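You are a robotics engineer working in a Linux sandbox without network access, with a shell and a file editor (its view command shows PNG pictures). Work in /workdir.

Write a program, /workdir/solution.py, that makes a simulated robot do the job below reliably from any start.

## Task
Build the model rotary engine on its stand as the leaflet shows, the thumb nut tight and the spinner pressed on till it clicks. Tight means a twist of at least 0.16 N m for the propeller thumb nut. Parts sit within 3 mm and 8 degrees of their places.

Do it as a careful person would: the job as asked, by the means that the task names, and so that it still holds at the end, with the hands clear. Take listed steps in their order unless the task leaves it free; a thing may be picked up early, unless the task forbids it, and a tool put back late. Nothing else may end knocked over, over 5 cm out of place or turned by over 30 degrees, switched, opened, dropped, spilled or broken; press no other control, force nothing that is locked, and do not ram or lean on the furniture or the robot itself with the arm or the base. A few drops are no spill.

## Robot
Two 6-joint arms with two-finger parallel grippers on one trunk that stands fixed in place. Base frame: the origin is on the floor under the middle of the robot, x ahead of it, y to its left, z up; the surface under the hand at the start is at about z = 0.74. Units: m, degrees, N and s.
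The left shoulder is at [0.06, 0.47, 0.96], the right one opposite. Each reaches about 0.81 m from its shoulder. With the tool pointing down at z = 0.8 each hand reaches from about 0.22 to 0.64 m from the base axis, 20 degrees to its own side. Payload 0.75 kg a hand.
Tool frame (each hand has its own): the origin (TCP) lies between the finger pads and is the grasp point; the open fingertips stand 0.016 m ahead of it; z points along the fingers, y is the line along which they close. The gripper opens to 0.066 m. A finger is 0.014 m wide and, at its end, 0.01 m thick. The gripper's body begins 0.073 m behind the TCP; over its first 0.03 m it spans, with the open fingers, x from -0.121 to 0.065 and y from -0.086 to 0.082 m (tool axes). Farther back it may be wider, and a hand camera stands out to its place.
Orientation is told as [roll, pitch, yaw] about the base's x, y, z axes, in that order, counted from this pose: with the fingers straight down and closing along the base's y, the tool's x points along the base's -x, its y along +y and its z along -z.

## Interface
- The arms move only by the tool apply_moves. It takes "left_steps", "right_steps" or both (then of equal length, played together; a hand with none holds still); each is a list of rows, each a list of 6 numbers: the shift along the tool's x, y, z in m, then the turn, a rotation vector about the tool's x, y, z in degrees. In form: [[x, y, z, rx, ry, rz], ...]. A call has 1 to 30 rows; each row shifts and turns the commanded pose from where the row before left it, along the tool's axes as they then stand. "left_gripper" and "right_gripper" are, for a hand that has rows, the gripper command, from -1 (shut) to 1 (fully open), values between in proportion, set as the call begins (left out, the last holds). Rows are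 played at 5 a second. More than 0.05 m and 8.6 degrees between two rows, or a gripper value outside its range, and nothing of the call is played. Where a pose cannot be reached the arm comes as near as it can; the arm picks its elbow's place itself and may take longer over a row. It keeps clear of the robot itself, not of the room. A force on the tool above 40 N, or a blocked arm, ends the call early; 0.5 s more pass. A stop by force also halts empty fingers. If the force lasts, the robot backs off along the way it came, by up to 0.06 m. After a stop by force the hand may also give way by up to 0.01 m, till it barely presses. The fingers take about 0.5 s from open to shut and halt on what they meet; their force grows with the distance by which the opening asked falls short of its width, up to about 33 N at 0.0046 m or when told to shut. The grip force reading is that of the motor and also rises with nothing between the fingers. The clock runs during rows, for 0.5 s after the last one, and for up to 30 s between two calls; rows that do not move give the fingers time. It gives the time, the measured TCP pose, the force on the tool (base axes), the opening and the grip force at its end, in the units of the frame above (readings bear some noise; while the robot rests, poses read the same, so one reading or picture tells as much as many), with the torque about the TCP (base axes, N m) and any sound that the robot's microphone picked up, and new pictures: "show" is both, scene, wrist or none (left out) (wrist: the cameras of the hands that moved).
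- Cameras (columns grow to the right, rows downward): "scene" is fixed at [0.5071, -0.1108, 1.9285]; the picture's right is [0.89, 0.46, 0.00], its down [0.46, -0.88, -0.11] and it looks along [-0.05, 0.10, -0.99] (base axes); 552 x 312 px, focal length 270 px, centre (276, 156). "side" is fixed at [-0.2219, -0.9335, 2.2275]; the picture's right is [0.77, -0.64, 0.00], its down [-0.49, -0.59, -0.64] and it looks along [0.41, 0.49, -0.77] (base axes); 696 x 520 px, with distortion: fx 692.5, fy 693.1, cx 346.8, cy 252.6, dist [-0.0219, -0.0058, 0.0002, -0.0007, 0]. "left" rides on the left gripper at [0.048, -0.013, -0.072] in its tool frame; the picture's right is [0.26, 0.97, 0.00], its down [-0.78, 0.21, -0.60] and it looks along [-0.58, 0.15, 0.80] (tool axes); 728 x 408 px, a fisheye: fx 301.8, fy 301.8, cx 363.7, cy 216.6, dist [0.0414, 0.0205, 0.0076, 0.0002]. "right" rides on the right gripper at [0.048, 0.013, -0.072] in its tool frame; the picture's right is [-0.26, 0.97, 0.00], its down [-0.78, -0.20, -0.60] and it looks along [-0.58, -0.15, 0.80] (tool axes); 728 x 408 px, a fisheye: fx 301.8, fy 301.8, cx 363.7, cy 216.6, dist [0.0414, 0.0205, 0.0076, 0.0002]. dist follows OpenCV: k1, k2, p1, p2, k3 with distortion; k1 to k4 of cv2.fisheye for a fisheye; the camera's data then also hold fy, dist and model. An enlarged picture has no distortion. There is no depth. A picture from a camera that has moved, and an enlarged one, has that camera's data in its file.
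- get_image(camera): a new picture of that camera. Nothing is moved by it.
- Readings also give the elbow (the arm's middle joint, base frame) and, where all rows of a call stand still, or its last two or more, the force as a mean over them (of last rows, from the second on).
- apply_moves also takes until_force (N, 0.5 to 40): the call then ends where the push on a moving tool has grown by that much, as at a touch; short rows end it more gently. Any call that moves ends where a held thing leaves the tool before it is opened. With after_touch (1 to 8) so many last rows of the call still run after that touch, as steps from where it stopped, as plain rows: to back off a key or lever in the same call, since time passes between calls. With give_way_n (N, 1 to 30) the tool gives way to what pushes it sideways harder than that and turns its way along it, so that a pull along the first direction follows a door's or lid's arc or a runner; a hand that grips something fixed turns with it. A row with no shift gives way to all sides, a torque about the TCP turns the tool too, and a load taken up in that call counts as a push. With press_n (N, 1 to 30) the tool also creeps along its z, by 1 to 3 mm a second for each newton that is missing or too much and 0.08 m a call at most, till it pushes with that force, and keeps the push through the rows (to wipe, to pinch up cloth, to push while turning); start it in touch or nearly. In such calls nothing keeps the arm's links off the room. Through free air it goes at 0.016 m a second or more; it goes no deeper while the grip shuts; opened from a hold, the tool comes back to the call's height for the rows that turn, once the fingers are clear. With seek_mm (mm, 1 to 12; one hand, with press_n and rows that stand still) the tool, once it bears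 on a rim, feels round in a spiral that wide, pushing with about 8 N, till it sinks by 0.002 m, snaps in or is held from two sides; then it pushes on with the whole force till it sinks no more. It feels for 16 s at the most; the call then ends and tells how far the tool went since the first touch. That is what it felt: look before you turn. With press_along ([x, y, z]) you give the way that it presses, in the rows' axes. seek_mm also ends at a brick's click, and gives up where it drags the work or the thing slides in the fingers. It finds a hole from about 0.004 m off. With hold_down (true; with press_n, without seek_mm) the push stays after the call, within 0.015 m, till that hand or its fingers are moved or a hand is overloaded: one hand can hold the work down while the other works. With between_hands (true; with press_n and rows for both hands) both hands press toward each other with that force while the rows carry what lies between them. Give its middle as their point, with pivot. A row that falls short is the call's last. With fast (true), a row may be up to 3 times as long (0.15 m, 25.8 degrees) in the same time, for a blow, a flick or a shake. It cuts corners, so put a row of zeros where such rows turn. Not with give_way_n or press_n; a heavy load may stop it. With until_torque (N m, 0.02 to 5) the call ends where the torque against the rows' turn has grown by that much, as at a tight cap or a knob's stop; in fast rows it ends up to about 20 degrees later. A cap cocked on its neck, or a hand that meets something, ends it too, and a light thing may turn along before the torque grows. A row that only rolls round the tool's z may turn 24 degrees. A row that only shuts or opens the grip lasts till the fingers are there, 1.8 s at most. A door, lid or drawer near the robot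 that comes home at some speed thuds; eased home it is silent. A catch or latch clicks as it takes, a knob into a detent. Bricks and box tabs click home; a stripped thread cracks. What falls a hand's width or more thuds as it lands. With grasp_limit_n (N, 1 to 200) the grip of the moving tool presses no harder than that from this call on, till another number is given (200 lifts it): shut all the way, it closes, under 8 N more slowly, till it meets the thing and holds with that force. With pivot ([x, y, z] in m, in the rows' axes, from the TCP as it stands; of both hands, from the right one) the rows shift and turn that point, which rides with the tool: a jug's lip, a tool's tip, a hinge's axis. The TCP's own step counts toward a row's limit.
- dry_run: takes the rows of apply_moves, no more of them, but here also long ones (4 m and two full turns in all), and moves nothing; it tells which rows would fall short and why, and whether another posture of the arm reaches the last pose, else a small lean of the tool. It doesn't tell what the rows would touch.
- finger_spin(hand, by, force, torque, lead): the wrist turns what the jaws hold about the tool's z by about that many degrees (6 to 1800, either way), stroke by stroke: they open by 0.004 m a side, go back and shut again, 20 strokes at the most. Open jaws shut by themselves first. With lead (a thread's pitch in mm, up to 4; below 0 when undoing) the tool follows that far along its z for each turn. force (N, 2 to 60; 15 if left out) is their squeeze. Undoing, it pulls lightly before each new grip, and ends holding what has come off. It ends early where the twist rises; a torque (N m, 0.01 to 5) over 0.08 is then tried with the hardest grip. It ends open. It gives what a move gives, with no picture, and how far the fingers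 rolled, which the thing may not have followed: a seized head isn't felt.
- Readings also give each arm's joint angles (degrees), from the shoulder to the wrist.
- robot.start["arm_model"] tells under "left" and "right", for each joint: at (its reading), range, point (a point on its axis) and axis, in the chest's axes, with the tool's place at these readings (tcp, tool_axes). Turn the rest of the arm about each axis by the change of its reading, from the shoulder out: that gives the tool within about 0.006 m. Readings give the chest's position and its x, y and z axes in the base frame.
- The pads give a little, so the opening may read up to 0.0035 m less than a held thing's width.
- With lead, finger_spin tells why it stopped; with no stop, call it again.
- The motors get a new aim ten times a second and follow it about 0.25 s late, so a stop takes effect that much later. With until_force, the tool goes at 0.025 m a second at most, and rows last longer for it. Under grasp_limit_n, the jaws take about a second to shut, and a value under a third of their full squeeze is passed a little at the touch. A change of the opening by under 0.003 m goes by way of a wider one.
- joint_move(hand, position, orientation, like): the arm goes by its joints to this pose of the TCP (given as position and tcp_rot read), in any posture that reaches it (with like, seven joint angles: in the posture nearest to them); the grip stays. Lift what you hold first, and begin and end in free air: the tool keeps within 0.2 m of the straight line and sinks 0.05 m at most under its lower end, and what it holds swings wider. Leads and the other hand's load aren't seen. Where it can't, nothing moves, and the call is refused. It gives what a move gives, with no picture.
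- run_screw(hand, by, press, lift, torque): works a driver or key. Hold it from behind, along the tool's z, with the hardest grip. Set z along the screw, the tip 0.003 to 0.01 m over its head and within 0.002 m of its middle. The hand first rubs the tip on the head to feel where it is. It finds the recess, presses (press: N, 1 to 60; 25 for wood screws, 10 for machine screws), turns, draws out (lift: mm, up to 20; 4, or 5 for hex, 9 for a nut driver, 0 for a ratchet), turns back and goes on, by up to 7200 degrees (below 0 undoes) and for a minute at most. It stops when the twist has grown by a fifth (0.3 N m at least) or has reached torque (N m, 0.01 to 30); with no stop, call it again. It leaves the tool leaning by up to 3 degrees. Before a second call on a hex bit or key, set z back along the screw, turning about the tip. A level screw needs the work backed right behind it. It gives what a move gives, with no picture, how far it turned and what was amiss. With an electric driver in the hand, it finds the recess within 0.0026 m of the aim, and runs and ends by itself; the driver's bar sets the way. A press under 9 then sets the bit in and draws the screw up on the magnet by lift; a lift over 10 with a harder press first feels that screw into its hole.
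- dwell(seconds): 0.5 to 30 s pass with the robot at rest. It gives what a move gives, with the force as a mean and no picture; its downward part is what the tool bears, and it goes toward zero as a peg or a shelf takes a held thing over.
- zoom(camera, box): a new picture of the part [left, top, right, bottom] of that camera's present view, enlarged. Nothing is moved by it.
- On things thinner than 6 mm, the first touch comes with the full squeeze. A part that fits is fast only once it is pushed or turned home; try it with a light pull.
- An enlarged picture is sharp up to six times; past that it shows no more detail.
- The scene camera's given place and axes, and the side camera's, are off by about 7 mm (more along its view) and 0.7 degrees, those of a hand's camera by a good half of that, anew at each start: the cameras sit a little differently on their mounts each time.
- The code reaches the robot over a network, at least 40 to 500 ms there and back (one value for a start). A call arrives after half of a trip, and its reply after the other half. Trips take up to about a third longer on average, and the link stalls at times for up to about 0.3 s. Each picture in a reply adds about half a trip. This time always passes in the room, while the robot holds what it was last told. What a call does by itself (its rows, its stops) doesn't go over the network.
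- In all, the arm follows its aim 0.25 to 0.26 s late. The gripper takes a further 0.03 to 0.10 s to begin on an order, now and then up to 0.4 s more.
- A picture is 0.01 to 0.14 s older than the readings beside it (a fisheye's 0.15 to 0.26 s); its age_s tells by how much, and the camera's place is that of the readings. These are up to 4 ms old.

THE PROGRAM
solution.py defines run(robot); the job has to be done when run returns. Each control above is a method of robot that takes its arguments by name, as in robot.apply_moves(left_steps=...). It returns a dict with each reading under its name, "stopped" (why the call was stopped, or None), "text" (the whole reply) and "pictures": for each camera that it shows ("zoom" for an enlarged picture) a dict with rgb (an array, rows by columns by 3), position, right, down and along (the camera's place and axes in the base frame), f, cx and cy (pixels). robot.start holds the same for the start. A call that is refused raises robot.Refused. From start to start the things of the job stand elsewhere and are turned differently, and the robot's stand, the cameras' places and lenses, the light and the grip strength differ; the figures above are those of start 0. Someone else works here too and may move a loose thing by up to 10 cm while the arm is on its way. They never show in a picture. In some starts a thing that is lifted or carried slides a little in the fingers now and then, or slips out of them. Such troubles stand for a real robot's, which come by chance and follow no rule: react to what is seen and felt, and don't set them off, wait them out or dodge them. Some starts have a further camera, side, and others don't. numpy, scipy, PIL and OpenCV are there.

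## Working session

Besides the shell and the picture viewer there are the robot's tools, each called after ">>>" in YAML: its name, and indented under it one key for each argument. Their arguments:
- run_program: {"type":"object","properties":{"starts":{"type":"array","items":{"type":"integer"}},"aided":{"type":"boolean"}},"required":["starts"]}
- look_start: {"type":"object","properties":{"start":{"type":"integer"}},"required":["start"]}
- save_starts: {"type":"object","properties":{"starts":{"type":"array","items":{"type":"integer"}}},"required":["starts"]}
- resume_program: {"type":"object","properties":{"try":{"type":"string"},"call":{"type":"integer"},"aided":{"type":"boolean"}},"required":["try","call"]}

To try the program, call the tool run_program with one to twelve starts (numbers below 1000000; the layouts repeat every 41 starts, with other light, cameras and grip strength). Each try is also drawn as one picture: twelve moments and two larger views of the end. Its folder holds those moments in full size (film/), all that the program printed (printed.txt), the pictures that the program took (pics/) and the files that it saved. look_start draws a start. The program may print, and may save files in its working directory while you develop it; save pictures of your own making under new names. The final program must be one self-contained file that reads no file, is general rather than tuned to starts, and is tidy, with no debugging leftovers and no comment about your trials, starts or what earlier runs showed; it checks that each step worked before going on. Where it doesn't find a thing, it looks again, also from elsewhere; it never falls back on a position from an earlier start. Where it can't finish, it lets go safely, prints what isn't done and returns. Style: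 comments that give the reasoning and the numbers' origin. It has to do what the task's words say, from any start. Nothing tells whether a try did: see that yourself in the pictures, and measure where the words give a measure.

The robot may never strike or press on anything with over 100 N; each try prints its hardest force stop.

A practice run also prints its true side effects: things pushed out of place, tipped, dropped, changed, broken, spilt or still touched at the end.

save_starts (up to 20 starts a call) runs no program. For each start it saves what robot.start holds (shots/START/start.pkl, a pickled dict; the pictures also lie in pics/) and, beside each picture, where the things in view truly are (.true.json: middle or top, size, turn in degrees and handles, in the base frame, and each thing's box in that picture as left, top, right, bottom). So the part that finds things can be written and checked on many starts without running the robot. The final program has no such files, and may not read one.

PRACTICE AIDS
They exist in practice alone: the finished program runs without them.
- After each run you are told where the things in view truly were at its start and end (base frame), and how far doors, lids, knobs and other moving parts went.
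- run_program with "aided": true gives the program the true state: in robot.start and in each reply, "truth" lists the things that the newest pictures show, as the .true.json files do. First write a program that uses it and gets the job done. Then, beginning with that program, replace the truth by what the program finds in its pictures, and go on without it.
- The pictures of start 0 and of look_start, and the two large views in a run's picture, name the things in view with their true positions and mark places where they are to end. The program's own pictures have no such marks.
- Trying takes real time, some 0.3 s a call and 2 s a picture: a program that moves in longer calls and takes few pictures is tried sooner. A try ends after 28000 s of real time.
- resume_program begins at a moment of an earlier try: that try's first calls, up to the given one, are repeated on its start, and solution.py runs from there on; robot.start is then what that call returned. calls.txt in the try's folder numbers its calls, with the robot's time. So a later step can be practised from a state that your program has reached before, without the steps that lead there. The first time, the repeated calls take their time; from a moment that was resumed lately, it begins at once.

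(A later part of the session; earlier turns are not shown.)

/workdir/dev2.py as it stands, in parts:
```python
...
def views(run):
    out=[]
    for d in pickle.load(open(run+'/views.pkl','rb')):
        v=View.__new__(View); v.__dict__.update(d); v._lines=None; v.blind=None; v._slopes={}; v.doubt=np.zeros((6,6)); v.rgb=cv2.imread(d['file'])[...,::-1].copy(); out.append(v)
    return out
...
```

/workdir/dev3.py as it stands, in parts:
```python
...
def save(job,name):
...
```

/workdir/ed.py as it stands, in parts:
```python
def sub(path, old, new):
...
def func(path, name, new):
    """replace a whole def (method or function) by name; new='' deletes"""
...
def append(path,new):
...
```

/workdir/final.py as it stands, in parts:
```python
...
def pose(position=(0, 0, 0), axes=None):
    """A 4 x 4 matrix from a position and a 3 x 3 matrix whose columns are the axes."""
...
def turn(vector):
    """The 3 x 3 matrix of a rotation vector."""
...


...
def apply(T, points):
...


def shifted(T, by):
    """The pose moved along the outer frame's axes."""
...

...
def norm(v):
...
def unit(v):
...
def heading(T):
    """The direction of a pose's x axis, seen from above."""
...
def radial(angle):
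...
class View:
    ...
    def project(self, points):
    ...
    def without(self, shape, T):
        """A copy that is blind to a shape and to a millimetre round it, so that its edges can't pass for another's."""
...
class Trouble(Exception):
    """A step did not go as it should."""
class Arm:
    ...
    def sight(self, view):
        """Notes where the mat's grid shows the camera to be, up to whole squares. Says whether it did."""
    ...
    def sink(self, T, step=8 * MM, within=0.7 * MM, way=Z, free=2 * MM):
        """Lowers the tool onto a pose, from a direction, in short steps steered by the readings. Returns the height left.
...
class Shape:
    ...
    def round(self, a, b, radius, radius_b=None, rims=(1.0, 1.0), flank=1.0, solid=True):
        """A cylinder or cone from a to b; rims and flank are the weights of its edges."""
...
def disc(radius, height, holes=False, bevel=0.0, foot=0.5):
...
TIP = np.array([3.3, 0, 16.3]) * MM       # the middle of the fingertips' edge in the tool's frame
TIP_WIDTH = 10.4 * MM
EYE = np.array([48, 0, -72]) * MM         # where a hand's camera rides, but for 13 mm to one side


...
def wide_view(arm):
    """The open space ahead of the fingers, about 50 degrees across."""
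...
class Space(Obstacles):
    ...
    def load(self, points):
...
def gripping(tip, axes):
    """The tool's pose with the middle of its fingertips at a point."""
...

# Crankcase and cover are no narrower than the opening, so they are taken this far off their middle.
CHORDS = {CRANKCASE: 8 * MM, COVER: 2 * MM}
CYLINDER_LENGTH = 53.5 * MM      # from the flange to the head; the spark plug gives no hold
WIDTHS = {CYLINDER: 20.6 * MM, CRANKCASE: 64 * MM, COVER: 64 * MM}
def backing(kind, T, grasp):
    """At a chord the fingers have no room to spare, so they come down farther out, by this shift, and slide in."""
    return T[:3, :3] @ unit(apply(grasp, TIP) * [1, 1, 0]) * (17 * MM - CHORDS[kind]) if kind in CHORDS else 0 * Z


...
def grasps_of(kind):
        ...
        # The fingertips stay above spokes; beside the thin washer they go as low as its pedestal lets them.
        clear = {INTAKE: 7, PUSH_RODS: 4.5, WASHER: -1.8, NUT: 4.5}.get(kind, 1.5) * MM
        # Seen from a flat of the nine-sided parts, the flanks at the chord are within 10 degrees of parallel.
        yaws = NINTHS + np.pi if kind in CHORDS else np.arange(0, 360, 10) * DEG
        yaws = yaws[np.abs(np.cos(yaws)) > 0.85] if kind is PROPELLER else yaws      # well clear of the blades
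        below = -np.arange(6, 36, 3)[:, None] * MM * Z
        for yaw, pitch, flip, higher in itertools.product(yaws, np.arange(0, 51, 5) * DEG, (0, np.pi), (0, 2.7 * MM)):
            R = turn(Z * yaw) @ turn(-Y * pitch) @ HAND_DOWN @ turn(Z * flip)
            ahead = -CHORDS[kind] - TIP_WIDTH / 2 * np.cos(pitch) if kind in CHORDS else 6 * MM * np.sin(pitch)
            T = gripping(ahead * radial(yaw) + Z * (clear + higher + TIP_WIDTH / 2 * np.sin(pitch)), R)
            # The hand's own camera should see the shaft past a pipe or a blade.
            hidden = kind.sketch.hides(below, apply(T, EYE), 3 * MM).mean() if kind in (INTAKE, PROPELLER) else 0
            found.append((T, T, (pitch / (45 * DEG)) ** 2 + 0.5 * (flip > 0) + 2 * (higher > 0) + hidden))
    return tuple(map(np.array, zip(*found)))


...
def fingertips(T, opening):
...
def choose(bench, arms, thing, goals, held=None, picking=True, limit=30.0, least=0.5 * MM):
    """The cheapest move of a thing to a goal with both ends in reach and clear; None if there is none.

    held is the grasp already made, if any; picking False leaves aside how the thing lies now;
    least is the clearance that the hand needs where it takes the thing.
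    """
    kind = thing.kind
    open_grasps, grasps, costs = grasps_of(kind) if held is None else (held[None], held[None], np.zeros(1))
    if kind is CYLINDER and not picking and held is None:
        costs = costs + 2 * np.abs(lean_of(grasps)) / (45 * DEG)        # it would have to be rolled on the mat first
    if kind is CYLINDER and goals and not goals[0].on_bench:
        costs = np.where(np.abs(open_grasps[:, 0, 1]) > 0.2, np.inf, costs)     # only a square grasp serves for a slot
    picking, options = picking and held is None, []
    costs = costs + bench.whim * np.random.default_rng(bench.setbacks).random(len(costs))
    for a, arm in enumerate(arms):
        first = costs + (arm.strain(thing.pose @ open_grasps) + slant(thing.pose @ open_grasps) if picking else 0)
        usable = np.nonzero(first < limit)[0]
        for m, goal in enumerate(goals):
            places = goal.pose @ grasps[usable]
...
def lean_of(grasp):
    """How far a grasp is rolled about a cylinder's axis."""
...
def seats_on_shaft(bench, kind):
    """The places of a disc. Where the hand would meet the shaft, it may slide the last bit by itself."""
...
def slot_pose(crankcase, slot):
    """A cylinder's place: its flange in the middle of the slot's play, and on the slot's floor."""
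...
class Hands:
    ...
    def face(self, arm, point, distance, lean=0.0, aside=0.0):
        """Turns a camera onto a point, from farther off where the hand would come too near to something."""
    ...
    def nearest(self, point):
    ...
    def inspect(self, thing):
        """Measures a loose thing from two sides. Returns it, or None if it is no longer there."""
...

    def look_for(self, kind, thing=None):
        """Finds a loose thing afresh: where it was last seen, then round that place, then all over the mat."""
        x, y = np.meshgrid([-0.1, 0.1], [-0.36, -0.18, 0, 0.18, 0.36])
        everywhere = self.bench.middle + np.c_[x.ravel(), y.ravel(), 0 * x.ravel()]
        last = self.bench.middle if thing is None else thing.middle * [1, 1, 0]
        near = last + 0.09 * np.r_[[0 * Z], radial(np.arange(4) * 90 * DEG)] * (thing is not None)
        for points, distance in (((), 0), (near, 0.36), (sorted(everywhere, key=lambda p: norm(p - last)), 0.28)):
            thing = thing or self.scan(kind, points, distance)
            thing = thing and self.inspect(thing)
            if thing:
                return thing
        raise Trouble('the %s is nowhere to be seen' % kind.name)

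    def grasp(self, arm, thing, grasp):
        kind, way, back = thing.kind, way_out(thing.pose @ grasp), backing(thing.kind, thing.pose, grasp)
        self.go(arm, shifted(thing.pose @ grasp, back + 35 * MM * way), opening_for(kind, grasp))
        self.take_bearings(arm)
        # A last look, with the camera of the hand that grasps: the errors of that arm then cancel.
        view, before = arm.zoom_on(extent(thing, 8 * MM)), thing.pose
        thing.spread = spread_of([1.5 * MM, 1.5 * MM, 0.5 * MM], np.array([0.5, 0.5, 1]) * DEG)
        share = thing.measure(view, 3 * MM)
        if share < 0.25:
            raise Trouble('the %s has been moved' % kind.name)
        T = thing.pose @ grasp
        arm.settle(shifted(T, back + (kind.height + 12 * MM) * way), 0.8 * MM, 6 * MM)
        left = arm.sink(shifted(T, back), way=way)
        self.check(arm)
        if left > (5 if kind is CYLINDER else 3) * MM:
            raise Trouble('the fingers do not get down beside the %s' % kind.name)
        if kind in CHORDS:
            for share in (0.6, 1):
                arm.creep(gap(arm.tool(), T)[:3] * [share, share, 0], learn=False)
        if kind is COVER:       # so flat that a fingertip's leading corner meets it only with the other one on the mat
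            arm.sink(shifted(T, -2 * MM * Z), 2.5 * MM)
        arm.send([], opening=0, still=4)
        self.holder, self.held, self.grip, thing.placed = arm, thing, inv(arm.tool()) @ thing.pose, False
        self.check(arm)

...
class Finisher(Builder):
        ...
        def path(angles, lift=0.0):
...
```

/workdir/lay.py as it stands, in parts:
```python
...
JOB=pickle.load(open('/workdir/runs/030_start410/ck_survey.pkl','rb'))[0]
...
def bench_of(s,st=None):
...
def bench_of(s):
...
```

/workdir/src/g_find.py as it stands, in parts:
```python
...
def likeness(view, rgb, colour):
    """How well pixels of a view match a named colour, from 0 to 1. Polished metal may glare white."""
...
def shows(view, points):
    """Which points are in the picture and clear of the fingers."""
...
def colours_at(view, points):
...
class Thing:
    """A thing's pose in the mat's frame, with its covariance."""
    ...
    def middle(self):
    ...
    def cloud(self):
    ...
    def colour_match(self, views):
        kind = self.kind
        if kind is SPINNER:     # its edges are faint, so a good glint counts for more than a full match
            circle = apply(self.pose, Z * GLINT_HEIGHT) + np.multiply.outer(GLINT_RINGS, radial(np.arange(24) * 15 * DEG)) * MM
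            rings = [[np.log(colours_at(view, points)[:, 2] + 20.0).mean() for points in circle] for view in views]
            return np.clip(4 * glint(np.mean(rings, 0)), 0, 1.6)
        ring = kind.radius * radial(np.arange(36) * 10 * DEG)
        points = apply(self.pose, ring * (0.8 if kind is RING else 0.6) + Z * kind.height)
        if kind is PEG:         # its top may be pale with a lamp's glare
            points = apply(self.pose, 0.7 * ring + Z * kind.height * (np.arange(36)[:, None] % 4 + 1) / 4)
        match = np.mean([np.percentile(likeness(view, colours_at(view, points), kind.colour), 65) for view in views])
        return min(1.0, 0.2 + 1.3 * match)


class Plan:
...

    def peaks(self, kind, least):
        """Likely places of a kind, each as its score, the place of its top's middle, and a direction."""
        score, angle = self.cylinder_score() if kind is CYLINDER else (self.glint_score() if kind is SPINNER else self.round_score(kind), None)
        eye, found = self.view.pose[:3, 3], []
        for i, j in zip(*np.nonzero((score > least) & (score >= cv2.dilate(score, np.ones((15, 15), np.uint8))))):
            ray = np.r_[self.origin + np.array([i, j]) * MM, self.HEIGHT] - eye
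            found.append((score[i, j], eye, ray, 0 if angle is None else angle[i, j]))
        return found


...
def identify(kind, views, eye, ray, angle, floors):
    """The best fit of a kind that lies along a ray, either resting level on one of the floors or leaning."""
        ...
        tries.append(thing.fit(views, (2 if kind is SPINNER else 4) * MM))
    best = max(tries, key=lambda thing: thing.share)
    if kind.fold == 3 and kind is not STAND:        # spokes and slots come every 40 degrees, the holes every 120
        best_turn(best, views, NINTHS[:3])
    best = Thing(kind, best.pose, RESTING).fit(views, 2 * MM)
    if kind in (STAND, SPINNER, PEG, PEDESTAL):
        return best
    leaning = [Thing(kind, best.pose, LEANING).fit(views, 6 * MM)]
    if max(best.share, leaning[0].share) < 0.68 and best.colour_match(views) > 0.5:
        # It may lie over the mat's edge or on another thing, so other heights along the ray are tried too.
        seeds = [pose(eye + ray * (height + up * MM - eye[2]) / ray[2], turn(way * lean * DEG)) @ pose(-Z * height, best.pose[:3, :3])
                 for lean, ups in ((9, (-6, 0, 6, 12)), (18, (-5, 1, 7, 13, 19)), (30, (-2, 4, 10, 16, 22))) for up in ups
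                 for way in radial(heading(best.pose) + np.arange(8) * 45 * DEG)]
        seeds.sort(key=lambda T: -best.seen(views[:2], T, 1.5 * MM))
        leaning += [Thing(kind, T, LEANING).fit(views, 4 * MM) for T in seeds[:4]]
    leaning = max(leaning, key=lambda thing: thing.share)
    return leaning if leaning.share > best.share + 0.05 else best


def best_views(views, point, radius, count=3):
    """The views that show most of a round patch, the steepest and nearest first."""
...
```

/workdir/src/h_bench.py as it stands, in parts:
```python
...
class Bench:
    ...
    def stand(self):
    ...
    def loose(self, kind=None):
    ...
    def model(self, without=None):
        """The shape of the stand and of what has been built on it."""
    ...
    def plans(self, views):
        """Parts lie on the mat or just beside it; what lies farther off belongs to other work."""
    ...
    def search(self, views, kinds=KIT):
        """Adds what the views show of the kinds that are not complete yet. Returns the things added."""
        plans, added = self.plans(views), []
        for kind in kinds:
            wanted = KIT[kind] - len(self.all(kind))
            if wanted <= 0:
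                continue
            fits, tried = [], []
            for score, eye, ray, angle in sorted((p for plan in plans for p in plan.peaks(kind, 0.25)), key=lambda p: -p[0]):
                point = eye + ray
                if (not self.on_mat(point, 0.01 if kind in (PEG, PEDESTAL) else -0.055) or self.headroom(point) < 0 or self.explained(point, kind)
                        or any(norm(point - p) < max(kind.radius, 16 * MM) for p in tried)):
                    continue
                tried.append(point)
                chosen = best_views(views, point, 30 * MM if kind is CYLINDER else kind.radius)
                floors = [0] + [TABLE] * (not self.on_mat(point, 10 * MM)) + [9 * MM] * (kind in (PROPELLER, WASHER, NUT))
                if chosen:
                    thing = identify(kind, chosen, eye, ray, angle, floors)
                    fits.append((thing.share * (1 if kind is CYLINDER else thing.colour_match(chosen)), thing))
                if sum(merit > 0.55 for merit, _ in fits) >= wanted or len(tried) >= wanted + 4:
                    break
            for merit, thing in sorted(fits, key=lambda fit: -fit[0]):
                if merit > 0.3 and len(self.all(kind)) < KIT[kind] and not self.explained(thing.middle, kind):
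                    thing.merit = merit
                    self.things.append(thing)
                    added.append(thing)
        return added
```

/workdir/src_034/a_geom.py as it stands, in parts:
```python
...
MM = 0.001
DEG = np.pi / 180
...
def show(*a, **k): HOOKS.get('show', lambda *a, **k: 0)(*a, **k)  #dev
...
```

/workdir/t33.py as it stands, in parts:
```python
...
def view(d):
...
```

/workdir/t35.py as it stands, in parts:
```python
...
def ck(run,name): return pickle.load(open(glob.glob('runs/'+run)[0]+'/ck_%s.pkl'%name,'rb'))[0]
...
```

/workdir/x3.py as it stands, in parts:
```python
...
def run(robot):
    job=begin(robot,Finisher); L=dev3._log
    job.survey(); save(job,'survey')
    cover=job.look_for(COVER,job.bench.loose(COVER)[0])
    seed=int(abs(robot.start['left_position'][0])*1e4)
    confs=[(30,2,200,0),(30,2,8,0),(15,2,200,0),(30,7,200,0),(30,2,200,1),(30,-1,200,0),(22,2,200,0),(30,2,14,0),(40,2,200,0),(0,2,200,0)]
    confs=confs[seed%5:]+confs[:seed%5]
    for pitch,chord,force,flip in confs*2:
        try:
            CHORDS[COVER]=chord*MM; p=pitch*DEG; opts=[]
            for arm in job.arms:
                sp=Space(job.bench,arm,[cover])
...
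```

```bash
cd /workdir && grep -h TROUBLE runs/03[34]_start*/log.txt | sed 's/.*TROUBLE//' | cut -c1-90 | sort | uniq -c | sort -rn; cat lay.py; cat ed.py
```

```text
     18  the washer is nowhere to be seen
     14  the cylinder has shifted too far in the fingers
     13  no hand can take the cylinder as it lies
      9  the crankcase cover slipped out of the fingers
      8  the cylinder has been moved
      6  no hand can take the crankcase as it lies
      5  the stand is not to be seen
      4  the fingers do not get down beside the cylinder
      4  the crankcase cover is nowhere to be seen
      3  the left arm was stopped: stopped in row 1 (left hand): the force on the tool passed its 
      3  the cylinder and the crankcase do not show together
      2  no grasp brings the washer to its place
      1  the washer and the stand do not show together
      1  the thumb nut has been moved
      1  the spinner has been moved
      1  the propeller boss has been moved
      1  the propeller and the stand do not show together
      1  the mounting ring slipped out of the fingers
      1  the left arm was stopped: stopped in row 2 (left hand): the force on the tool passed its 
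      1  the intake pipe ring slipped out of the fingers
      1  the intake pipe ring and the stand do not show together
from dev3 import *
import json
HOOKS['log']=lambda *a,**k:0
NM={'mounting ring':RING,'intake pipe ring':INTAKE,'crankcase':CRANKCASE,'finned cylinder':CYLINDER,'crankcase cover':COVER,'push rod ring':PUSH_RODS,'propeller boss':BOSS,'wooden propeller':PROPELLER}
def kind_of(n):
    return NM.get(n) or (WASHER if 'washer' in n else NUT if 'nut' in n else SPINNER if 'spinner' in n else STAND if 'stand' in n else None)
JOB=pickle.load(open('/workdir/runs/030_start410/ck_survey.pkl','rb'))[0]
def layout(s):
    L=json.load(open('/workdir/shots/%d/pics/000_scene.true.json'%s))['things']; th=[]
    for t in L:
        k=kind_of(t['name'])
        if k is None: continue
        c=np.array(t['centre'])-[0,0,.749]; R=turn(Z*t['yaw']*DEG); foot=t['foot_top_z'][0]-.749
        if k is CYLINDER: T=pose(c*[1,1,0]-R@[.027,0,0]+Z*(10.5*MM+(foot if t['tilt']<3 or t['tilt']>40 else 0)),R)
        else: T=pose(c*[1,1,0]+Z*(foot if t['tilt']<3 else max(c[2]-k.height/2,0)),R)
        x=Thing(k,T,None); x.true_tilt=t['tilt']; th.append(x)
    return th
def bench_of(s,st=None):
    th=layout(s); stand=[t for t in th if t.kind is STAND]
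    if not stand: return None,th
    c=stand[0].pose[:3,3]; b=Bench(c*[1,1,0]-35*MM*X,JOB.arms); b.things=th; stand[0].placed=True; b.leaflet=(c[1]-0.22,c[1]+0.265)
    return b,th
def bench_of(s):
    th=layout(s); st=pickle.load(open('/workdir/shots/%d/start.pkl'%s,'rb'))
    m=find_mat([st['pictures'][n] for n in ('scene','side') if n in st['pictures']])
    c=np.array([np.round((m[0]+.035-.505)/.02)*.02+.505,np.round(m[1]/.02)*.02,0])
    stand=Thing(STAND,pose(c,turn(Z*30*DEG)),None); stand.placed=True
    b=Bench(c-35*MM*X,JOB.arms); b.things=[stand]+th; b.leaflet=(c[1]-0.22,c[1]+0.265)
    return b
def pickable(b,t,limit=30):
    og,g,co=grasps_of(t.kind); best=None
    outer = t.cloud()[(norm(t.kind.cloud[:, :2]) > t.kind.radius + 5 * MM) & (t.kind is not CYLINDER)]
    for arm in JOB.arms:
        cost=co+arm.strain(t.pose@og)+slant(t.pose@og); sp=Space(b,arm,[t],more=[outer])
        for k in np.argsort(cost)[:400]:
            if cost[k]>=(best[0] if best else limit): break
            T=t.pose@og[k]
            if all(sp.hand(shifted(T,way_out(T)*h*MM+backing(t.kind,t.pose,og[k])*(h>0)),opening_for(t.kind,og[k]))>0.5*MM for h in (0,12,30)): best=(cost[k],arm.side,k); break
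    return best
def sub(path, old, new):
    path='/workdir/src/'+path+'.py'; s=open(path).read(); assert s.count(old)==1, (path, s.count(old), old[:70]); open(path,'w').write(s.replace(old,new))
def func(path, name, new):
    """replace a whole def (method or function) by name; new='' deletes"""
    import re
    path='/workdir/src/'+path+'.py'; L=open(path).read().split('\n')
    i=[k for k,l in enumerate(L) if re.match(r'\s*def %s\('%name,l)]; assert len(i)==1,(name,i); i=i[0]
    ind=len(L[i])-len(L[i].lstrip()); j=i+1
    while j<len(L) and (not L[j].strip() or len(L[j])-len(L[j].lstrip())>ind): j+=1
    while not L[j-1].strip(): j-=1
    L[i:j]=new.strip('\n').split('\n') if new else []
    open(path,'w').write('\n'.join(L))
def append(path,new):
    open('/workdir/src/'+path+'.py','a').write(new)
```

```bash
cd /workdir && cat > p1.py <<'EOF'
from ed import *
sub('i_plan','''# Crankcase and cover are no narrower than the opening, so they are taken this far off their middle.
CHORDS = {CRANKCASE: 8 * MM, COVER: 2 * MM}
''','''# Crankcase and cover are no narrower than the opening, so the pads' leading corners stop short of their middle.
CHORDS, CHORD = (CRANKCASE, COVER), 3.5 * MM
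''')
sub('i_plan','''    """At a chord the fingers have no room to spare, so they come down farther out, by this shift, and slide in."""
    return T[:3, :3] @ unit(apply(grasp, TIP) * [1, 1, 0]) * (17 * MM - CHORDS[kind]) if kind in CHORDS else 0 * Z''',
'''    """At a chord the fingers have no room to spare, so they come down farther out, by this shift, and slide in."""
    return T[:3, :3] @ unit(apply(grasp, TIP) * [1, 1, 0]) * 9 * MM if kind in CHORDS else 0 * Z''')
sub('i_plan','''            ahead = -CHORDS[kind] - TIP_WIDTH / 2 * np.cos(pitch) if kind in CHORDS else 6 * MM * np.sin(pitch)
            T = gripping(ahead * radial(yaw) + Z * (clear + higher + TIP_WIDTH / 2 * np.sin(pitch)), R)
''','''            leading = PAD_WIDTH / 2 + TIP[0] * np.cos(flip)
            if kind is COVER and higher + PAD_WIDTH * np.sin(pitch) > 8.5 * MM:     # the leading corner would pass over it
                continue
            ahead = -CHORD - leading * np.cos(pitch) if kind in CHORDS else 6 * MM * np.sin(pitch)
            T = gripping(ahead * radial(yaw) + Z * (clear + higher + max(PAD_WIDTH - leading, TIP_WIDTH / 2) * np.sin(pitch)), R)
''')
sub('i_plan','''            found.append((T, T, (pitch / (45 * DEG)) ** 2 + 0.5 * (flip > 0) + 2 * (higher > 0) + hidden))''',
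'''            found.append((T, T, (pitch / ((15 if kind is COVER else 45) * DEG)) ** 2 + 0.5 * (flip > 0) + 2 * (higher > 0) + hidden))''')
sub('e_parts','''TIP_WIDTH = 10.4 * MM
''','''TIP_WIDTH = 10.4 * MM
PAD_WIDTH = 14 * MM                       # what touches is a little wider, and centred on the tool's axis
''')
sub('j_hands','''            arm.sink(shifted(T, -2 * MM * Z), 2.5 * MM)''','''            arm.sink(shifted(T, -3.5 * MM * Z), 2.5 * MM)''')
EOF
python3 p1.py; cat > t46.py <<'EOF'
from lay import *
import sys
for s in range(41):
    if not os.path.exists('shots/%d'%s): continue
    b=bench_of(s); t=b.all(COVER)
    if not t: continue
    t=t[0]; st=b.stand.pose
    b.things=[x for x in b.things if x.kind in (STAND,COVER,PUSH_RODS,BOSS,PROPELLER)]
    case=st@pose(Z*CRANKCASE.seat)
    for k,T in [(INTAKE,st@pose(Z*INTAKE.seat)),(CRANKCASE,case)]+[(CYLINDER,slot_pose(case,i)) for i in range(9)]:
        x=Thing(k,T,None); x.placed=True; b.things.append(x)
    G=seats_on_shaft(b,COVER)
    d=lambda m:m and '%.1f %s p%.0f slide %.0f'%(m.cost,m.arm.side,np.degrees(np.arccos(-m.grasp[2,2])),(m.goal.pose[2,3]-COVER.seat)/MM)
    print(s,np.round(st[:2,3]/MM),d(choose(b,JOB.arms,t,G)),'|',[d(choose(b,[a],t,G,picking=False)) for a in JOB.arms],flush=True)
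EOF
time python3 t46.py
```

```text
0 [505.   0.] 3.4 right p20 slide 0 | ['3.3 right p20 slide 0', '3.1 left p20 slide 0']
1 [505.  40.] 5.3 right p30 slide 0 | ['5.0 right p30 slide 0', '1.9 left p15 slide 0']
2 [505.  40.] 7.1 left p20 slide 0 | ['5.0 right p30 slide 0', '1.9 left p15 slide 0']
3 [505.  20.] 4.3 right p25 slide 0 | ['4.0 right p25 slide 0', '2.4 left p20 slide 0']
4 [485. 120.] 11.1 left p25 slide 0 | [None, '1.2 left p10 slide 4']
5 [545. -20.] 6.5 right p30 slide 0 | ['4.0 right p25 slide 0', '6.0 left p30 slide 0']
6 [485.  80.] 7.1 right p35 slide 4 | ['6.7 right p35 slide 4', '1.2 left p10 slide 4']
7 [505.  20.] 4.8 right p25 slide 0 | ['4.0 right p25 slide 0', '2.4 left p20 slide 0']
8 [505. 120.] None | [None, '1.2 left p10 slide 4']
9 [485.  20.] 3.5 right p20 slide 0 | ['3.4 right p20 slide 0', '1.9 left p15 slide 0']
10 [485. 100.] None | ['8.8 right p35 slide 0', '1.2 left p10 slide 4']
11 [505. 180.] None | [None, '1.2 left p10 slide 4']
12 [505. 140.] 1.5 left p10 slide 4 | [None, '1.2 left p10 slide 4']
13 [545.  20.] 13.0 right p35 slide 4 | ['6.3 right p30 slide 0', '3.7 left p25 slide 0']
14 [505.  40.] 5.5 right p30 slide 0 | ['5.0 right p30 slide 0', '1.9 left p15 slide 0']
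15 [545.  20.] 6.6 right p30 slide 0 | ['6.3 right p30 slide 0', '3.7 left p25 slide 0']
16 [485. 120.] 1.3 left p10 slide 4 | [None, '1.2 left p10 slide 4']
17 [565. -20.] 5.3 right p30 slide 0 | ['5.0 right p30 slide 0', '7.3 left p35 slide 0']
18 [505.  80.] 4.7 left p25 slide 0 | ['8.0 right p35 slide 4', '1.3 left p10 slide 4']
19 [485. 180.] 1.3 left p10 slide 4 | [None, '1.2 left p10 slide 4']
20 [505. 120.] 3.8 left p25 slide 0 | [None, '1.2 left p10 slide 4']
21 [505.  40.] None | ['5.0 right p30 slide 0', '1.9 left p15 slide 0']
22 [565. -40.] 4.5 right p25 slide 0 | ['4.2 right p25 slide 0', None]
23 [485. -20.] 2.1 right p15 slide 0 | ['2.0 right p15 slide 0', '3.4 left p25 slide 0']
24 [505.  40.] 5.3 right p30 slide 0 | ['5.0 right p30 slide 0', '1.9 left p15 slide 0']
25 [565. 120.] 2.5 left p20 slide 0 | [None, '1.7 left p15 slide 0']
26 [505.  20.] 4.2 right p25 slide 0 | ['4.0 right p25 slide 0', '2.4 left p20 slide 0']
27 [485.  20.] 3.6 right p20 slide 0 | ['3.4 right p20 slide 0', '1.9 left p15 slide 0']
28 [505. 140.] None | [None, '1.2 left p10 slide 4']
29 [485.  40.] 4.4 right p25 slide 0 | ['4.2 right p25 slide 0', '1.6 left p10 slide 4']
30 [505. -20.] 2.6 right p20 slide 0 | ['2.4 right p20 slide 0', '3.9 left p25 slide 0']
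31 [545.  80.] None | [None, '2.0 left p15 slide 0']
32 [445.  80.] 2.6 left p20 slide 0 | ['4.8 right p30 slide 0', '1.2 left p10 slide 4']
33 [505.  40.] 5.5 right p30 slide 0 | ['5.0 right p30 slide 0', '1.9 left p15 slide 0']
34 [505.  20.] 4.3 right p25 slide 0 | ['4.0 right p25 slide 0', '2.4 left p20 slide 0']
35 [505. 120.] 7.7 left p35 slide 0 | [None, '1.2 left p10 slide 4']
36 [505.  80.] 7.8 left p30 slide 0 | ['8.0 right p35 slide 4', '1.3 left p10 slide 4']
37 [445.  80.] 5.1 right p30 slide 0 | ['4.8 right p30 slide 0', '1.2 left p10 slide 4']
38 [505.  40.] 5.4 right p30 slide 0 | ['5.0 right p30 slide 0', '1.9 left p15 slide 0']
39 [485.  20.] None | ['3.4 right p20 slide 0', '1.9 left p15 slide 0']
real	0m33.044s
user	0m32.373s
sys	0m0.516s
```

```bash
cd /workdir && cat > t47.py <<'EOF'
from t35 import *
seen={}
for d in sorted(glob.glob('runs/03[0-5]_start*')):
    if not os.path.exists(d+'/ck_survey.pkl'): continue
    try: job=pickle.load(open(d+'/ck_survey.pkl','rb'))[0]
    except Exception as e: continue
    s=int(d.split('start')[1]); b=job.bench
    f=lambda k:' '.join('(%.0f %.0f z%.0f t%.0f m%.2f)'%(*(t.pose[:3,3]/MM),t.tilt/DEG,getattr(t,'merit',0)) for t in b.all(k)) or '-'
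    seen.setdefault(s%41,[]).append('%s W%s N%s S%s P%d'%(d[5:8],f(WASHER),f(NUT),f(SPINNER),len(b.all(PEDESTAL))))
for k in sorted(seen):
    for l in seen[k][-2:]: print(k,l)
print(sorted(set(range(41))-set(seen)))
EOF
python3 t47.py; grep -n "^def apply" -A6 src/a_geom.py
```

```text
0 033 W(420 -335 z10 t0 m0.84) N(349 -242 z-0 t0 m0.90) S(354 -192 z0 t0 m0.63) P1
0 034 W(420 -335 z9 t0 m0.87) N(348 -244 z-1 t8 m0.92) S(353 -192 z0 t0 m0.57) P0
1 031 W(422 -334 z0 t0 m0.89) N(342 -364 z-0 t0 m0.97) S(556 -79 z1 t0 m0.76) P0
1 033 W(422 -334 z0 t0 m0.89) N(342 -364 z0 t0 m0.96) S(556 -79 z1 t0 m0.77) P0
2 030 W(420 -335 z9 t0 m0.88) N(412 -246 z1 t1 m0.85) S(369 -387 z-0 t0 m0.71) P1
2 033 W(420 -335 z9 t0 m0.88) N(412 -246 z1 t1 m0.83) S(370 -387 z-0 t0 m0.66) P1
4 034 W(422 -234 z0 t0 m0.86) N(522 14 z0 t0 m0.78) S(331 2 z-0 t0 m0.54) P1
4 035 W(420 -235 z9 t0 m0.87) N(522 14 z1 t0 m0.78) S(331 2 z-0 t0 m0.63) P2
5 030 W(480 -375 z10 t0 m0.86) N(466 -11 z1 t0 m0.63) S(545 -120 z1 t0 m0.79) P1
5 033 W(460 -375 z9 t0 m0.86) N(446 -11 z0 t0 m0.87) S(525 -120 z-0 t0 m0.84) P2
7 034 W(420 -335 z8 t0 m0.80) N(370 -408 z-2 t6 m0.95) S(345 -253 z-1 t0 m0.57) P2
7 035 W(420 -335 z9 t0 m0.82) N(370 -409 z-2 t6 m0.95) S(346 -253 z-1 t0 m0.60) P1
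11 033 W(422 -173 z0 t0 m0.88) N(305 -50 z-0 t0 m0.81) S(444 -224 z0 t0 m0.96) P1
11 035 W(422 -173 z0 t0 m0.88) N(305 -50 z-0 t0 m0.78) S(444 -224 z0 t0 m1.02) P1
12 034 W- N(417 -235 z41 t10 m0.62) S(345 -272 z-0 t0 m0.67) P0
13 030 W(480 -335 z9 t0 m0.87) N(360 -168 z-3 t8 m0.93) S(415 -328 z-0 t0 m0.58) P1
14 033 W(420 -335 z9 t0 m0.86) N(350 -143 z0 t0 m0.58) S(401 -77 z1 t0 m0.58) P1
14 034 W(420 -335 z9 t0 m0.84) N(350 -143 z1 t0 m0.51) S(401 -74 z0 t0 m0.41) P0
17 030 W(480 -375 z9 t0 m0.84) N(463 19 z1 t1 m0.79) S(434 -299 z-0 t0 m0.66) P1
17 033 W(480 -375 z9 t0 m0.87) N(463 19 z0 t0 m0.88) S(434 -300 z-0 t0 m0.48) P1
19 033 W(440 -175 z9 t0 m0.85) N(469 66 z0 t0 m0.85) S(394 -150 z0 t0 m0.67) P0
19 034 W(440 -175 z9 t0 m0.87) N(469 66 z0 t0 m0.79) S(394 -150 z-0 t0 m0.54) P0
21 034 W- N(393 -422 z-9 t11 m0.91) S(564 -83 z0 t0 m0.84) P2
21 035 W- N(393 -422 z-9 t11 m0.90) S(564 -83 z0 t0 m0.81) P2
22 033 W(460 -375 z9 t0 m0.86) N(426 -304 z1 t0 m0.59) S(387 -432 z-0 t0 m0.89) P1
22 035 W(460 -375 z9 t0 m0.86) N(426 -304 z0 t0 m0.59) S(387 -432 z-0 t0 m0.92) P1
30 034 W(420 -375 z9 t1 m0.84) N(468 -461 z-8 t11 m0.84) S(306 -282 z0 t0 m0.85) P0
30 035 W(420 -375 z9 t0 m0.83) N(468 -461 z-7 t11 m0.84) S(306 -282 z0 t0 m0.80) P0
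39 030 W- N(332 -287 z0 t0 m0.88) S(625 -183 z0 t0 m0.92) P1
39 033 W- N(332 -287 z0 t0 m0.84) S(625 -183 z0 t0 m0.83) P1
[3, 6, 8, 9, 10, 15, 16, 18, 20, 23, 24, 25, 26, 27, 28, 29, 31, 32, 33, 34, 35, 36, 37, 38, 40]
51:def apply(T, points):
52-    return np.asarray(points) @ T[:3, :3].T + T[:3, 3]
53-
54-
55-def shifted(T, by):
56-    """The pose moved along the outer frame's axes."""
57-    return pose(T[:3, 3] + by, T[:3, :3])
```

```bash
cd /workdir && cat > t48.py <<'EOF'
from t35 import *
from t33 import view
import sys
tiles=[]
for run,p in (('033*531',[.42,-.335,.009]),('035*554',[.42,-.335,.009]),('034*545',[.42,-.235,.009])):
    d=glob.glob('runs/'+run)[0]; job=ck(run,'survey')
    V=[]
    with open(d+'/views.pkl','rb') as f:
        try:
            while len(V)<12:
                x=pickle.load(f); V+= x if isinstance(x,list) else [x]
        except EOFError: pass
    V=[view(x) for x in V[:12]]
    row=[]
    for v in best_views(V,np.array(p),0.02,3):
        c=v.project(apply(inv(v.pose),np.array(p))); s=v.f*0.06/norm(v.pose[:3,3]-p)
        M=np.array([[160/s,0,160-c[0]*160/s],[0,160/s,160-c[1]*160/s]]); row.append(cv2.warpAffine(v.rgb,M,(320,320),flags=cv2.INTER_CUBIC))
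    row+=[row[0]*0]*(3-len(row)); tiles.append(np.hstack(row))
from PIL import Image; Image.fromarray(np.vstack(tiles)).save('v/a.png')
EOF
head -20 t33.py; grep -n "def keep" -A12 dev2.py; python3 t48.py
```

```text
import sys,time; sys.path.insert(0,'/workdir')
from dev3 import *
HOOKS['log']=lambda *a,**k:0
cv2.setNumThreads(1)
def load(run):
    run=glob.glob('runs/'+run)[0]; L=pickle.load(open(run+'/views.pkl','rb'))
    cks=sorted(((pickle.load(open(f,'rb'))) for f in glob.glob(run+'/ck_*.pkl')),key=lambda c:c[1])
    return L,cks
def view(d):
    v=View.__new__(View); v.__dict__.update(d); v._lines=None; v.blind=None; v.doubt=np.zeros((6,6)); v.rgb=cv2.imread(d['file'])[...,::-1].copy(); return v
def cases(run):
    L,cks=load(run)
    for i,d in enumerate(L[:-1]):
        if d['tag']=='inspect' and L[i+1]['tag']=='inspect' and L[i+1]['call']==d['call'] and d['things'] and d['things'][0][0]=='cylinder':
            job=[c for c in cks if c[1]<=d['call']][-1][0]
            nxt=[e for e in L[i+2:i+6] if e['tag']=='before' and e['things'][0][0]=='cylinder']
            yield i,job,[view(x).without(job.bench.model(),np.eye(4)) for x in L[i:i+2]],d['things'][0][1],nxt[0]['things'][0][1] if nxt else None
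if __name__=='__main__':
  for run in sys.argv[1:]:
    for i,job,vs,T,B in cases(run):
6:def keep(v,tag,**k):
7-    f='im%03d.jpg'%len(LOG); cv2.imwrite(f,v.rgb[...,::-1],[1,98,cv2.IMWRITE_JPEG_SAMPLING_FACTOR,cv2.IMWRITE_JPEG_SAMPLING_FACTOR_444])
8-    d={a:b for a,b in v.__dict__.items() if a!='rgb' and not a.startswith('_')}; d.update(k,tag=tag,file=os.path.abspath(f)); LOG.append(d); pickle.dump(LOG,open('views.pkl','wb'))
9-def views(run):
10-    out=[]
11-    for d in pickle.load(open(run+'/views.pkl','rb')):
12-        v=View.__new__(View); v.__dict__.update(d); v._lines=None; v.blind=None; v._slopes={}; v.doubt=np.zeros((6,6)); v.rgb=cv2.imread(d['file'])[...,::-1].copy(); out.append(v)
13-    return out
14-def ball(p,r): return np.array(p)+r*np.r_[np.eye(3),-np.eye(3)]
15-def go(a,T,**k):
16-    path=a.line(T)
17-    if path is None: P('unreachable',T[:3,3]); return None
18-    a.follow(path,**k)
```

View /workdir/v/a.png

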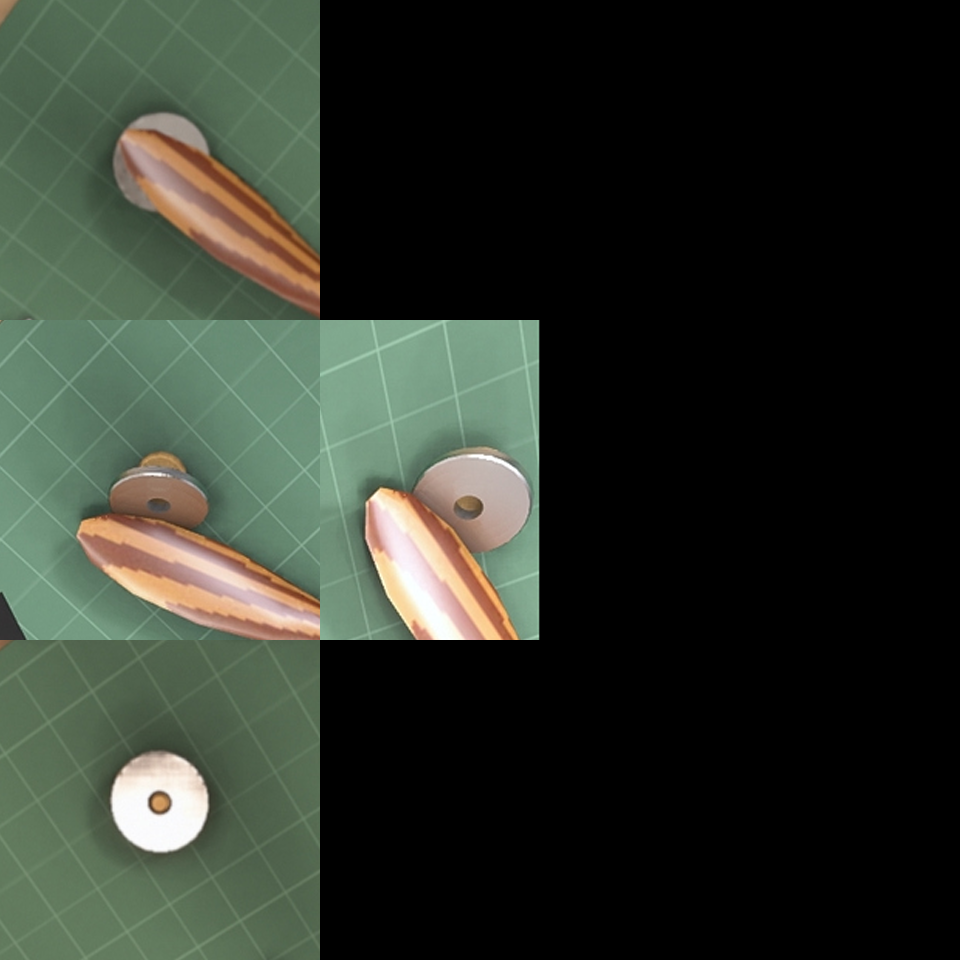

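```bash
cd /workdir && cat > t49.py <<'EOF'
from t33 import *
L,cks=load('034*554'); job=cks[-1][0]; b=job.bench; p=np.array([.42,-.335,.01])
print([(t.kind.name[:6],np.round(t.middle/MM)) for t in b.things if not t.placed and norm(t.middle-p)<0.1])
n=0
for i,d in enumerate(L):
    if d['tag']!='scan' or d['call']<cks[-1][1]: continue
    v=view(d)
    if not shows(v,p[None])[0]: continue
    pk=[(s,e,r) for s,e,r,a in b.plans([v])[0].peaks(WASHER,0.1) if norm(e+r-p)<0.025]
    out=''
    for s,e,r in sorted(pk,key=lambda x:-x[0])[:1]:
        t=identify(WASHER,[v],e,r,0,[0,9*MM]); out='%s tilt %.0f z %s share %.2f col %.2f'%(np.round(t.middle/MM),t.tilt/DEG,np.round(t.pose[:3,2],2),t.share,t.colour_match([v]))
    print(i,np.round(unit(v.pose[:3,3]-p),2),[(round(float(s),2),np.round((e+r)[:2]/MM)) for s,e,r in pk],out); n+=1
    if n>5: break
EOF
python3 t49.py
```

```text
[('thumb ', array([ 393., -424.,   -3.]))]
358 [-0.18 -0.03  0.98] [(0.22, array([ 426., -330.]))] [ 427. -330.    2.] tilt 0 z [0. 0. 1.] share 0.34 col 0.32
377 [-0.19 -0.02  0.98] [(0.22, array([ 426., -330.]))] [ 426. -330.    4.] tilt 23 z [0.2  0.34 0.92] share 0.37 col 0.31
396 [-0.18 -0.02  0.98] [(0.23, array([ 427., -329.]))] [ 429. -328.    2.] tilt 0 z [-0.  0.  1.] share 0.33 col 0.30
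415 [-0.18 -0.02  0.98] [(0.23, array([ 426., -330.]))] [ 427. -330.   -1.] tilt 19 z [0.16 0.29 0.95] share 0.39 col 0.34
434 [-0.18 -0.02  0.98] [(0.23, array([ 426., -330.]))] [ 427. -330.    2.] tilt 0 z [0. 0. 1.] share 0.33 col 0.31
453 [-0.19 -0.02  0.98] [(0.22, array([ 427., -329.]))] [ 428. -330.    1.] tilt 28 z [0.31 0.36 0.88] share 0.52 col 0.29
```

```bash
cd /workdir && cat > t50.py <<'EOF'
from t33 import *
L,cks=load('034*554'); job=cks[-1][0]; b=job.bench; p=np.array([.425,-.33,.01]); row=[]
for i in (358,):
    v=view(L[i]); c=v.project(apply(inv(v.pose),p)); s=v.f*0.04/norm(v.pose[:3,3]-p)
    M=np.array([[200/s,0,200-c[0]*200/s],[0,200/s,200-c[1]*200/s]]); row.append(cv2.warpAffine(v.rgb,M,(400,400),flags=cv2.INTER_CUBIC))
    likeness(v,v.rgb[:2,:2],'steel'); rgb=colours_at(v,p+0.01*radial(np.arange(6))); tone=np.log((rgb+4.)/(v.mat_colour+4)); print(np.round(np.c_[tone[:,0]-tone[:,1],tone[:,2]-tone[:,1],tone[:,1]],2))
    e=v.pose[:3,3]; res=[]; t0=time.time()
    th=Thing(WASHER,pose(p),None)
    seeds=[pose(p+[x*MM,y*MM,0]+Z*(18*MM*np.sin(l*DEG)-8*MM),turn(w*l*DEG))@pose(-Z*2*MM) for l in (30,42,54) for w in radial(np.arange(12)*30*DEG) for x in (-3,0,3) for y in (-3,0,3)]
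    seeds.sort(key=lambda T:-th.seen([v],T,1.5*MM)); print(time.time()-t0)
    for T in seeds[:5]:
        t=Thing(WASHER,T,LEANING).fit([v],4*MM); print(np.round(t.middle/MM),round(t.tilt/DEG),np.round(t.pose[:3,2],2),'%.2f %.2f'%(t.share,t.colour_match([v])))
from PIL import Image; Image.fromarray(np.hstack(row)).save('v/a.png')
EOF
python3 t50.py
```

```text
[[ 0.13  0.04 -0.22]
 [ 0.12  0.04 -0.2 ]
 [ 0.18  0.08 -0.12]
 [ 0.22  0.1  -0.07]
 [ 0.26  0.17  0.11]
 [ 0.19  0.07 -0.09]]
1.1072397232055664
[ 426. -330.    9.] 39 [0.51 0.38 0.78] 0.63 0.29
[ 426. -331.    7.] 33 [0.43 0.32 0.84] 0.58 0.30
[ 426. -330.    9.] 44 [0.51 0.47 0.72] 0.74 0.29
[ 427. -330.    4.] 31 [0.37 0.35 0.86] 0.57 0.29
[ 427. -329.   13.] 59 [-0.72 -0.46  0.52] 0.54 0.30
```

View /workdir/v/a.png

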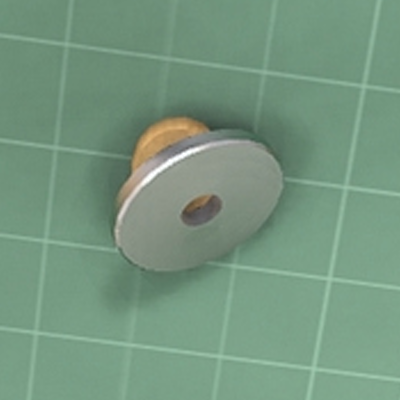

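```bash
cd /workdir && cat > p2.py <<'EOF'
from ed import *
sub('g_find','''    if max(best.share, leaning[0].share) < 0.68 and best.colour_match(views) > 0.5:
        # It may lie over the mat's edge or on another thing, so other heights along the ray are tried too.
        seeds = [pose(eye + ray * (height + up * MM - eye[2]) / ray[2], turn(way * lean * DEG)) @ pose(-Z * height, best.pose[:3, :3])
                 for lean, ups in ((9, (-6, 0, 6, 12)), (18, (-5, 1, 7, 13, 19)), (30, (-2, 4, 10, 16, 22))) for up in ups
                 for way in radial(heading(best.pose) + np.arange(8) * 45 * DEG)]
        seeds.sort(key=lambda T: -best.seen(views[:2], T, 1.5 * MM))
        leaning += [Thing(kind, T, LEANING).fit(views, 4 * MM) for T in seeds[:4]]
    leaning = max(leaning, key=lambda thing: thing.share)
''','''    # It may lie over the mat's edge or on another thing, so other leans, and heights along the ray, are tried too.
    groups = [{9: (-6, 0, 6, 12), 18: (-5, 1, 7, 13, 19), 30: (-2, 4, 10, 16, 22)}] * int(best.colour_match(views) > 0.5)
    groups += [{38: (6, 10, 14), 48: (8, 12, 16)}] * (kind is WASHER)      # off its pin, it leans against the pedestal
    for group in groups:
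        if max(thing.share for thing in leaning + [best]) < 0.68:
            seeds = [pose(eye + ray * (height + up * MM - eye[2]) / ray[2], turn(way * lean * DEG)) @ pose(-Z * height, best.pose[:3, :3])
                     for lean in group for up in group[lean] for way in radial(heading(best.pose) + np.arange(8) * 45 * DEG)]
            seeds.sort(key=lambda T: -best.seen(views[:2], T, 1.5 * MM))
            leaning += [Thing(kind, T, LEANING).fit(views, 4 * MM) for T in seeds[:4]]
            leaning.append(Thing(kind, max(leaning, key=lambda thing: thing.share).pose, LEANING).fit(views, 3 * MM))
    for thing in leaning:       # a fit in mid-air is that of a larger thing farther off
        thing.share -= max(thing.cloud()[:, 2].min() - 16 * MM, 0) / (50 * MM)
    leaning = max(leaning, key=lambda thing: thing.share)
''')
sub('g_find','''        return min(1.0, 0.2 + 1.3 * match)
''','''        return np.clip(0.2 + 1.3 * match, 0.55 * (kind is WASHER and self.tilt > 30 * DEG), 1)       # it then mirrors the mat
''')
sub('h_bench','''for p in plan.peaks(kind, 0.25)), key''','''for p in plan.peaks(kind)), key''')
sub('g_find','''    def peaks(self, kind, least):''','''    def peaks(self, kind):''')
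sub('g_find','''        eye, found = self.view.pose[:3, 3], []
''','''        eye, least, found = self.view.pose[:3, 3], 0.17 if kind is WASHER else 0.25, []
''')
sub('i_plan','''    if kind is CYLINDER and not picking and held is None:
        costs = costs + 2 * np.abs(lean_of(grasps)) / (45 * DEG)        # it would have to be rolled on the mat first
''','''    if not picking and held is None:
        # It would come from the mat. There a cylinder has to be rolled first, and no fingertip reaches below a disc.
        costs = costs + (2 * np.abs(lean_of(grasps)) / (45 * DEG) if kind is CYLINDER
                         else [100 * (fingertips(grasp, 0)[:, 2].min() < 0.5 * MM) for grasp in grasps])
''')
func('j_hands','scan','''
    def scan(self, kind, points, distance, afresh=False):
        """Looks at places on the bench from above till one more of a kind turns up.

        afresh, it forgets all loose things, in case one of them was mistaken, and takes stock from all the pictures.
        """
        views = []
        for point in points:
            arm = self.nearest(point)
            if self.face(arm, point, distance):
                view = wide_view(arm)
                arm.sight(view)
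                views.append(view.without(self.bench.model(), np.eye(4)))
                show('scan', views[-1])  #dev
                found = [] if afresh else self.bench.search(views[-3:], [kind])
                if found:
                    return found[0]
        if afresh:
            self.bench.things = [thing for thing in self.bench.things if thing.placed]
            self.bench.search(views)
            return next(iter(self.bench.loose(kind)), None)
        return None
''')
func('j_hands','look_for','''
    def look_for(self, kind, thing=None):
        """Finds a loose thing afresh: where it was last seen, then round that place, then all over the mat."""
        x, y = np.meshgrid([-0.1, 0.1], [-0.36, -0.18, 0, 0.18, 0.36])
        everywhere = self.bench.middle + np.c_[x.ravel(), y.ravel(), 0 * x.ravel()]
        last = self.bench.middle if thing is None else thing.middle * [1, 1, 0]
        near = [] if thing is None else last + 0.09 * np.r_[[0 * Z], radial(np.arange(4) * 90 * DEG)]
        for search in (([], 0), (near, 0.36), (sorted(everywhere, key=lambda p: norm(p - last)), 0.28), (everywhere, 0.36, True)):
            thing = thing or self.scan(kind, *search)
            thing = thing and self.inspect(thing)
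            if thing:
                return thing
        raise Trouble('the %s is nowhere to be seen' % kind.name)
''')
EOF
python3 p2.py; sed -i 's/peaks(WASHER,0.1)/peaks(WASHER)/' t49.py; python3 t49.py; grep -n "things.remove" src/*.py
```

```text
[('thumb ', array([ 393., -424.,   -3.]))]
358 [-0.18 -0.03  0.98] [(0.22, array([ 426., -330.]))] [ 426. -330.    8.] tilt 44 z [0.51 0.47 0.72] share 0.74 col 0.55
377 [-0.19 -0.02  0.98] [(0.22, array([ 426., -330.]))] [ 426. -330.    8.] tilt 44 z [0.5  0.47 0.73] share 0.72 col 0.55
396 [-0.18 -0.02  0.98] [(0.23, array([ 427., -329.]))] [ 426. -330.    7.] tilt 43 z [0.51 0.46 0.73] share 0.74 col 0.55
415 [-0.18 -0.02  0.98] [(0.23, array([ 426., -330.]))] [ 426. -330.    7.] tilt 43 z [0.5  0.47 0.73] share 0.75 col 0.55
434 [-0.18 -0.02  0.98] [(0.23, array([ 426., -330.]))] [ 426. -330.    7.] tilt 43 z [0.51 0.46 0.73] share 0.76 col 0.55
453 [-0.19 -0.02  0.98] [(0.22, array([ 427., -329.]))] [ 426. -330.    7.] tilt 43 z [0.5  0.47 0.73] share 0.73 col 0.55
src/j_hands.py:212:        self.bench.things.remove(thing)
```

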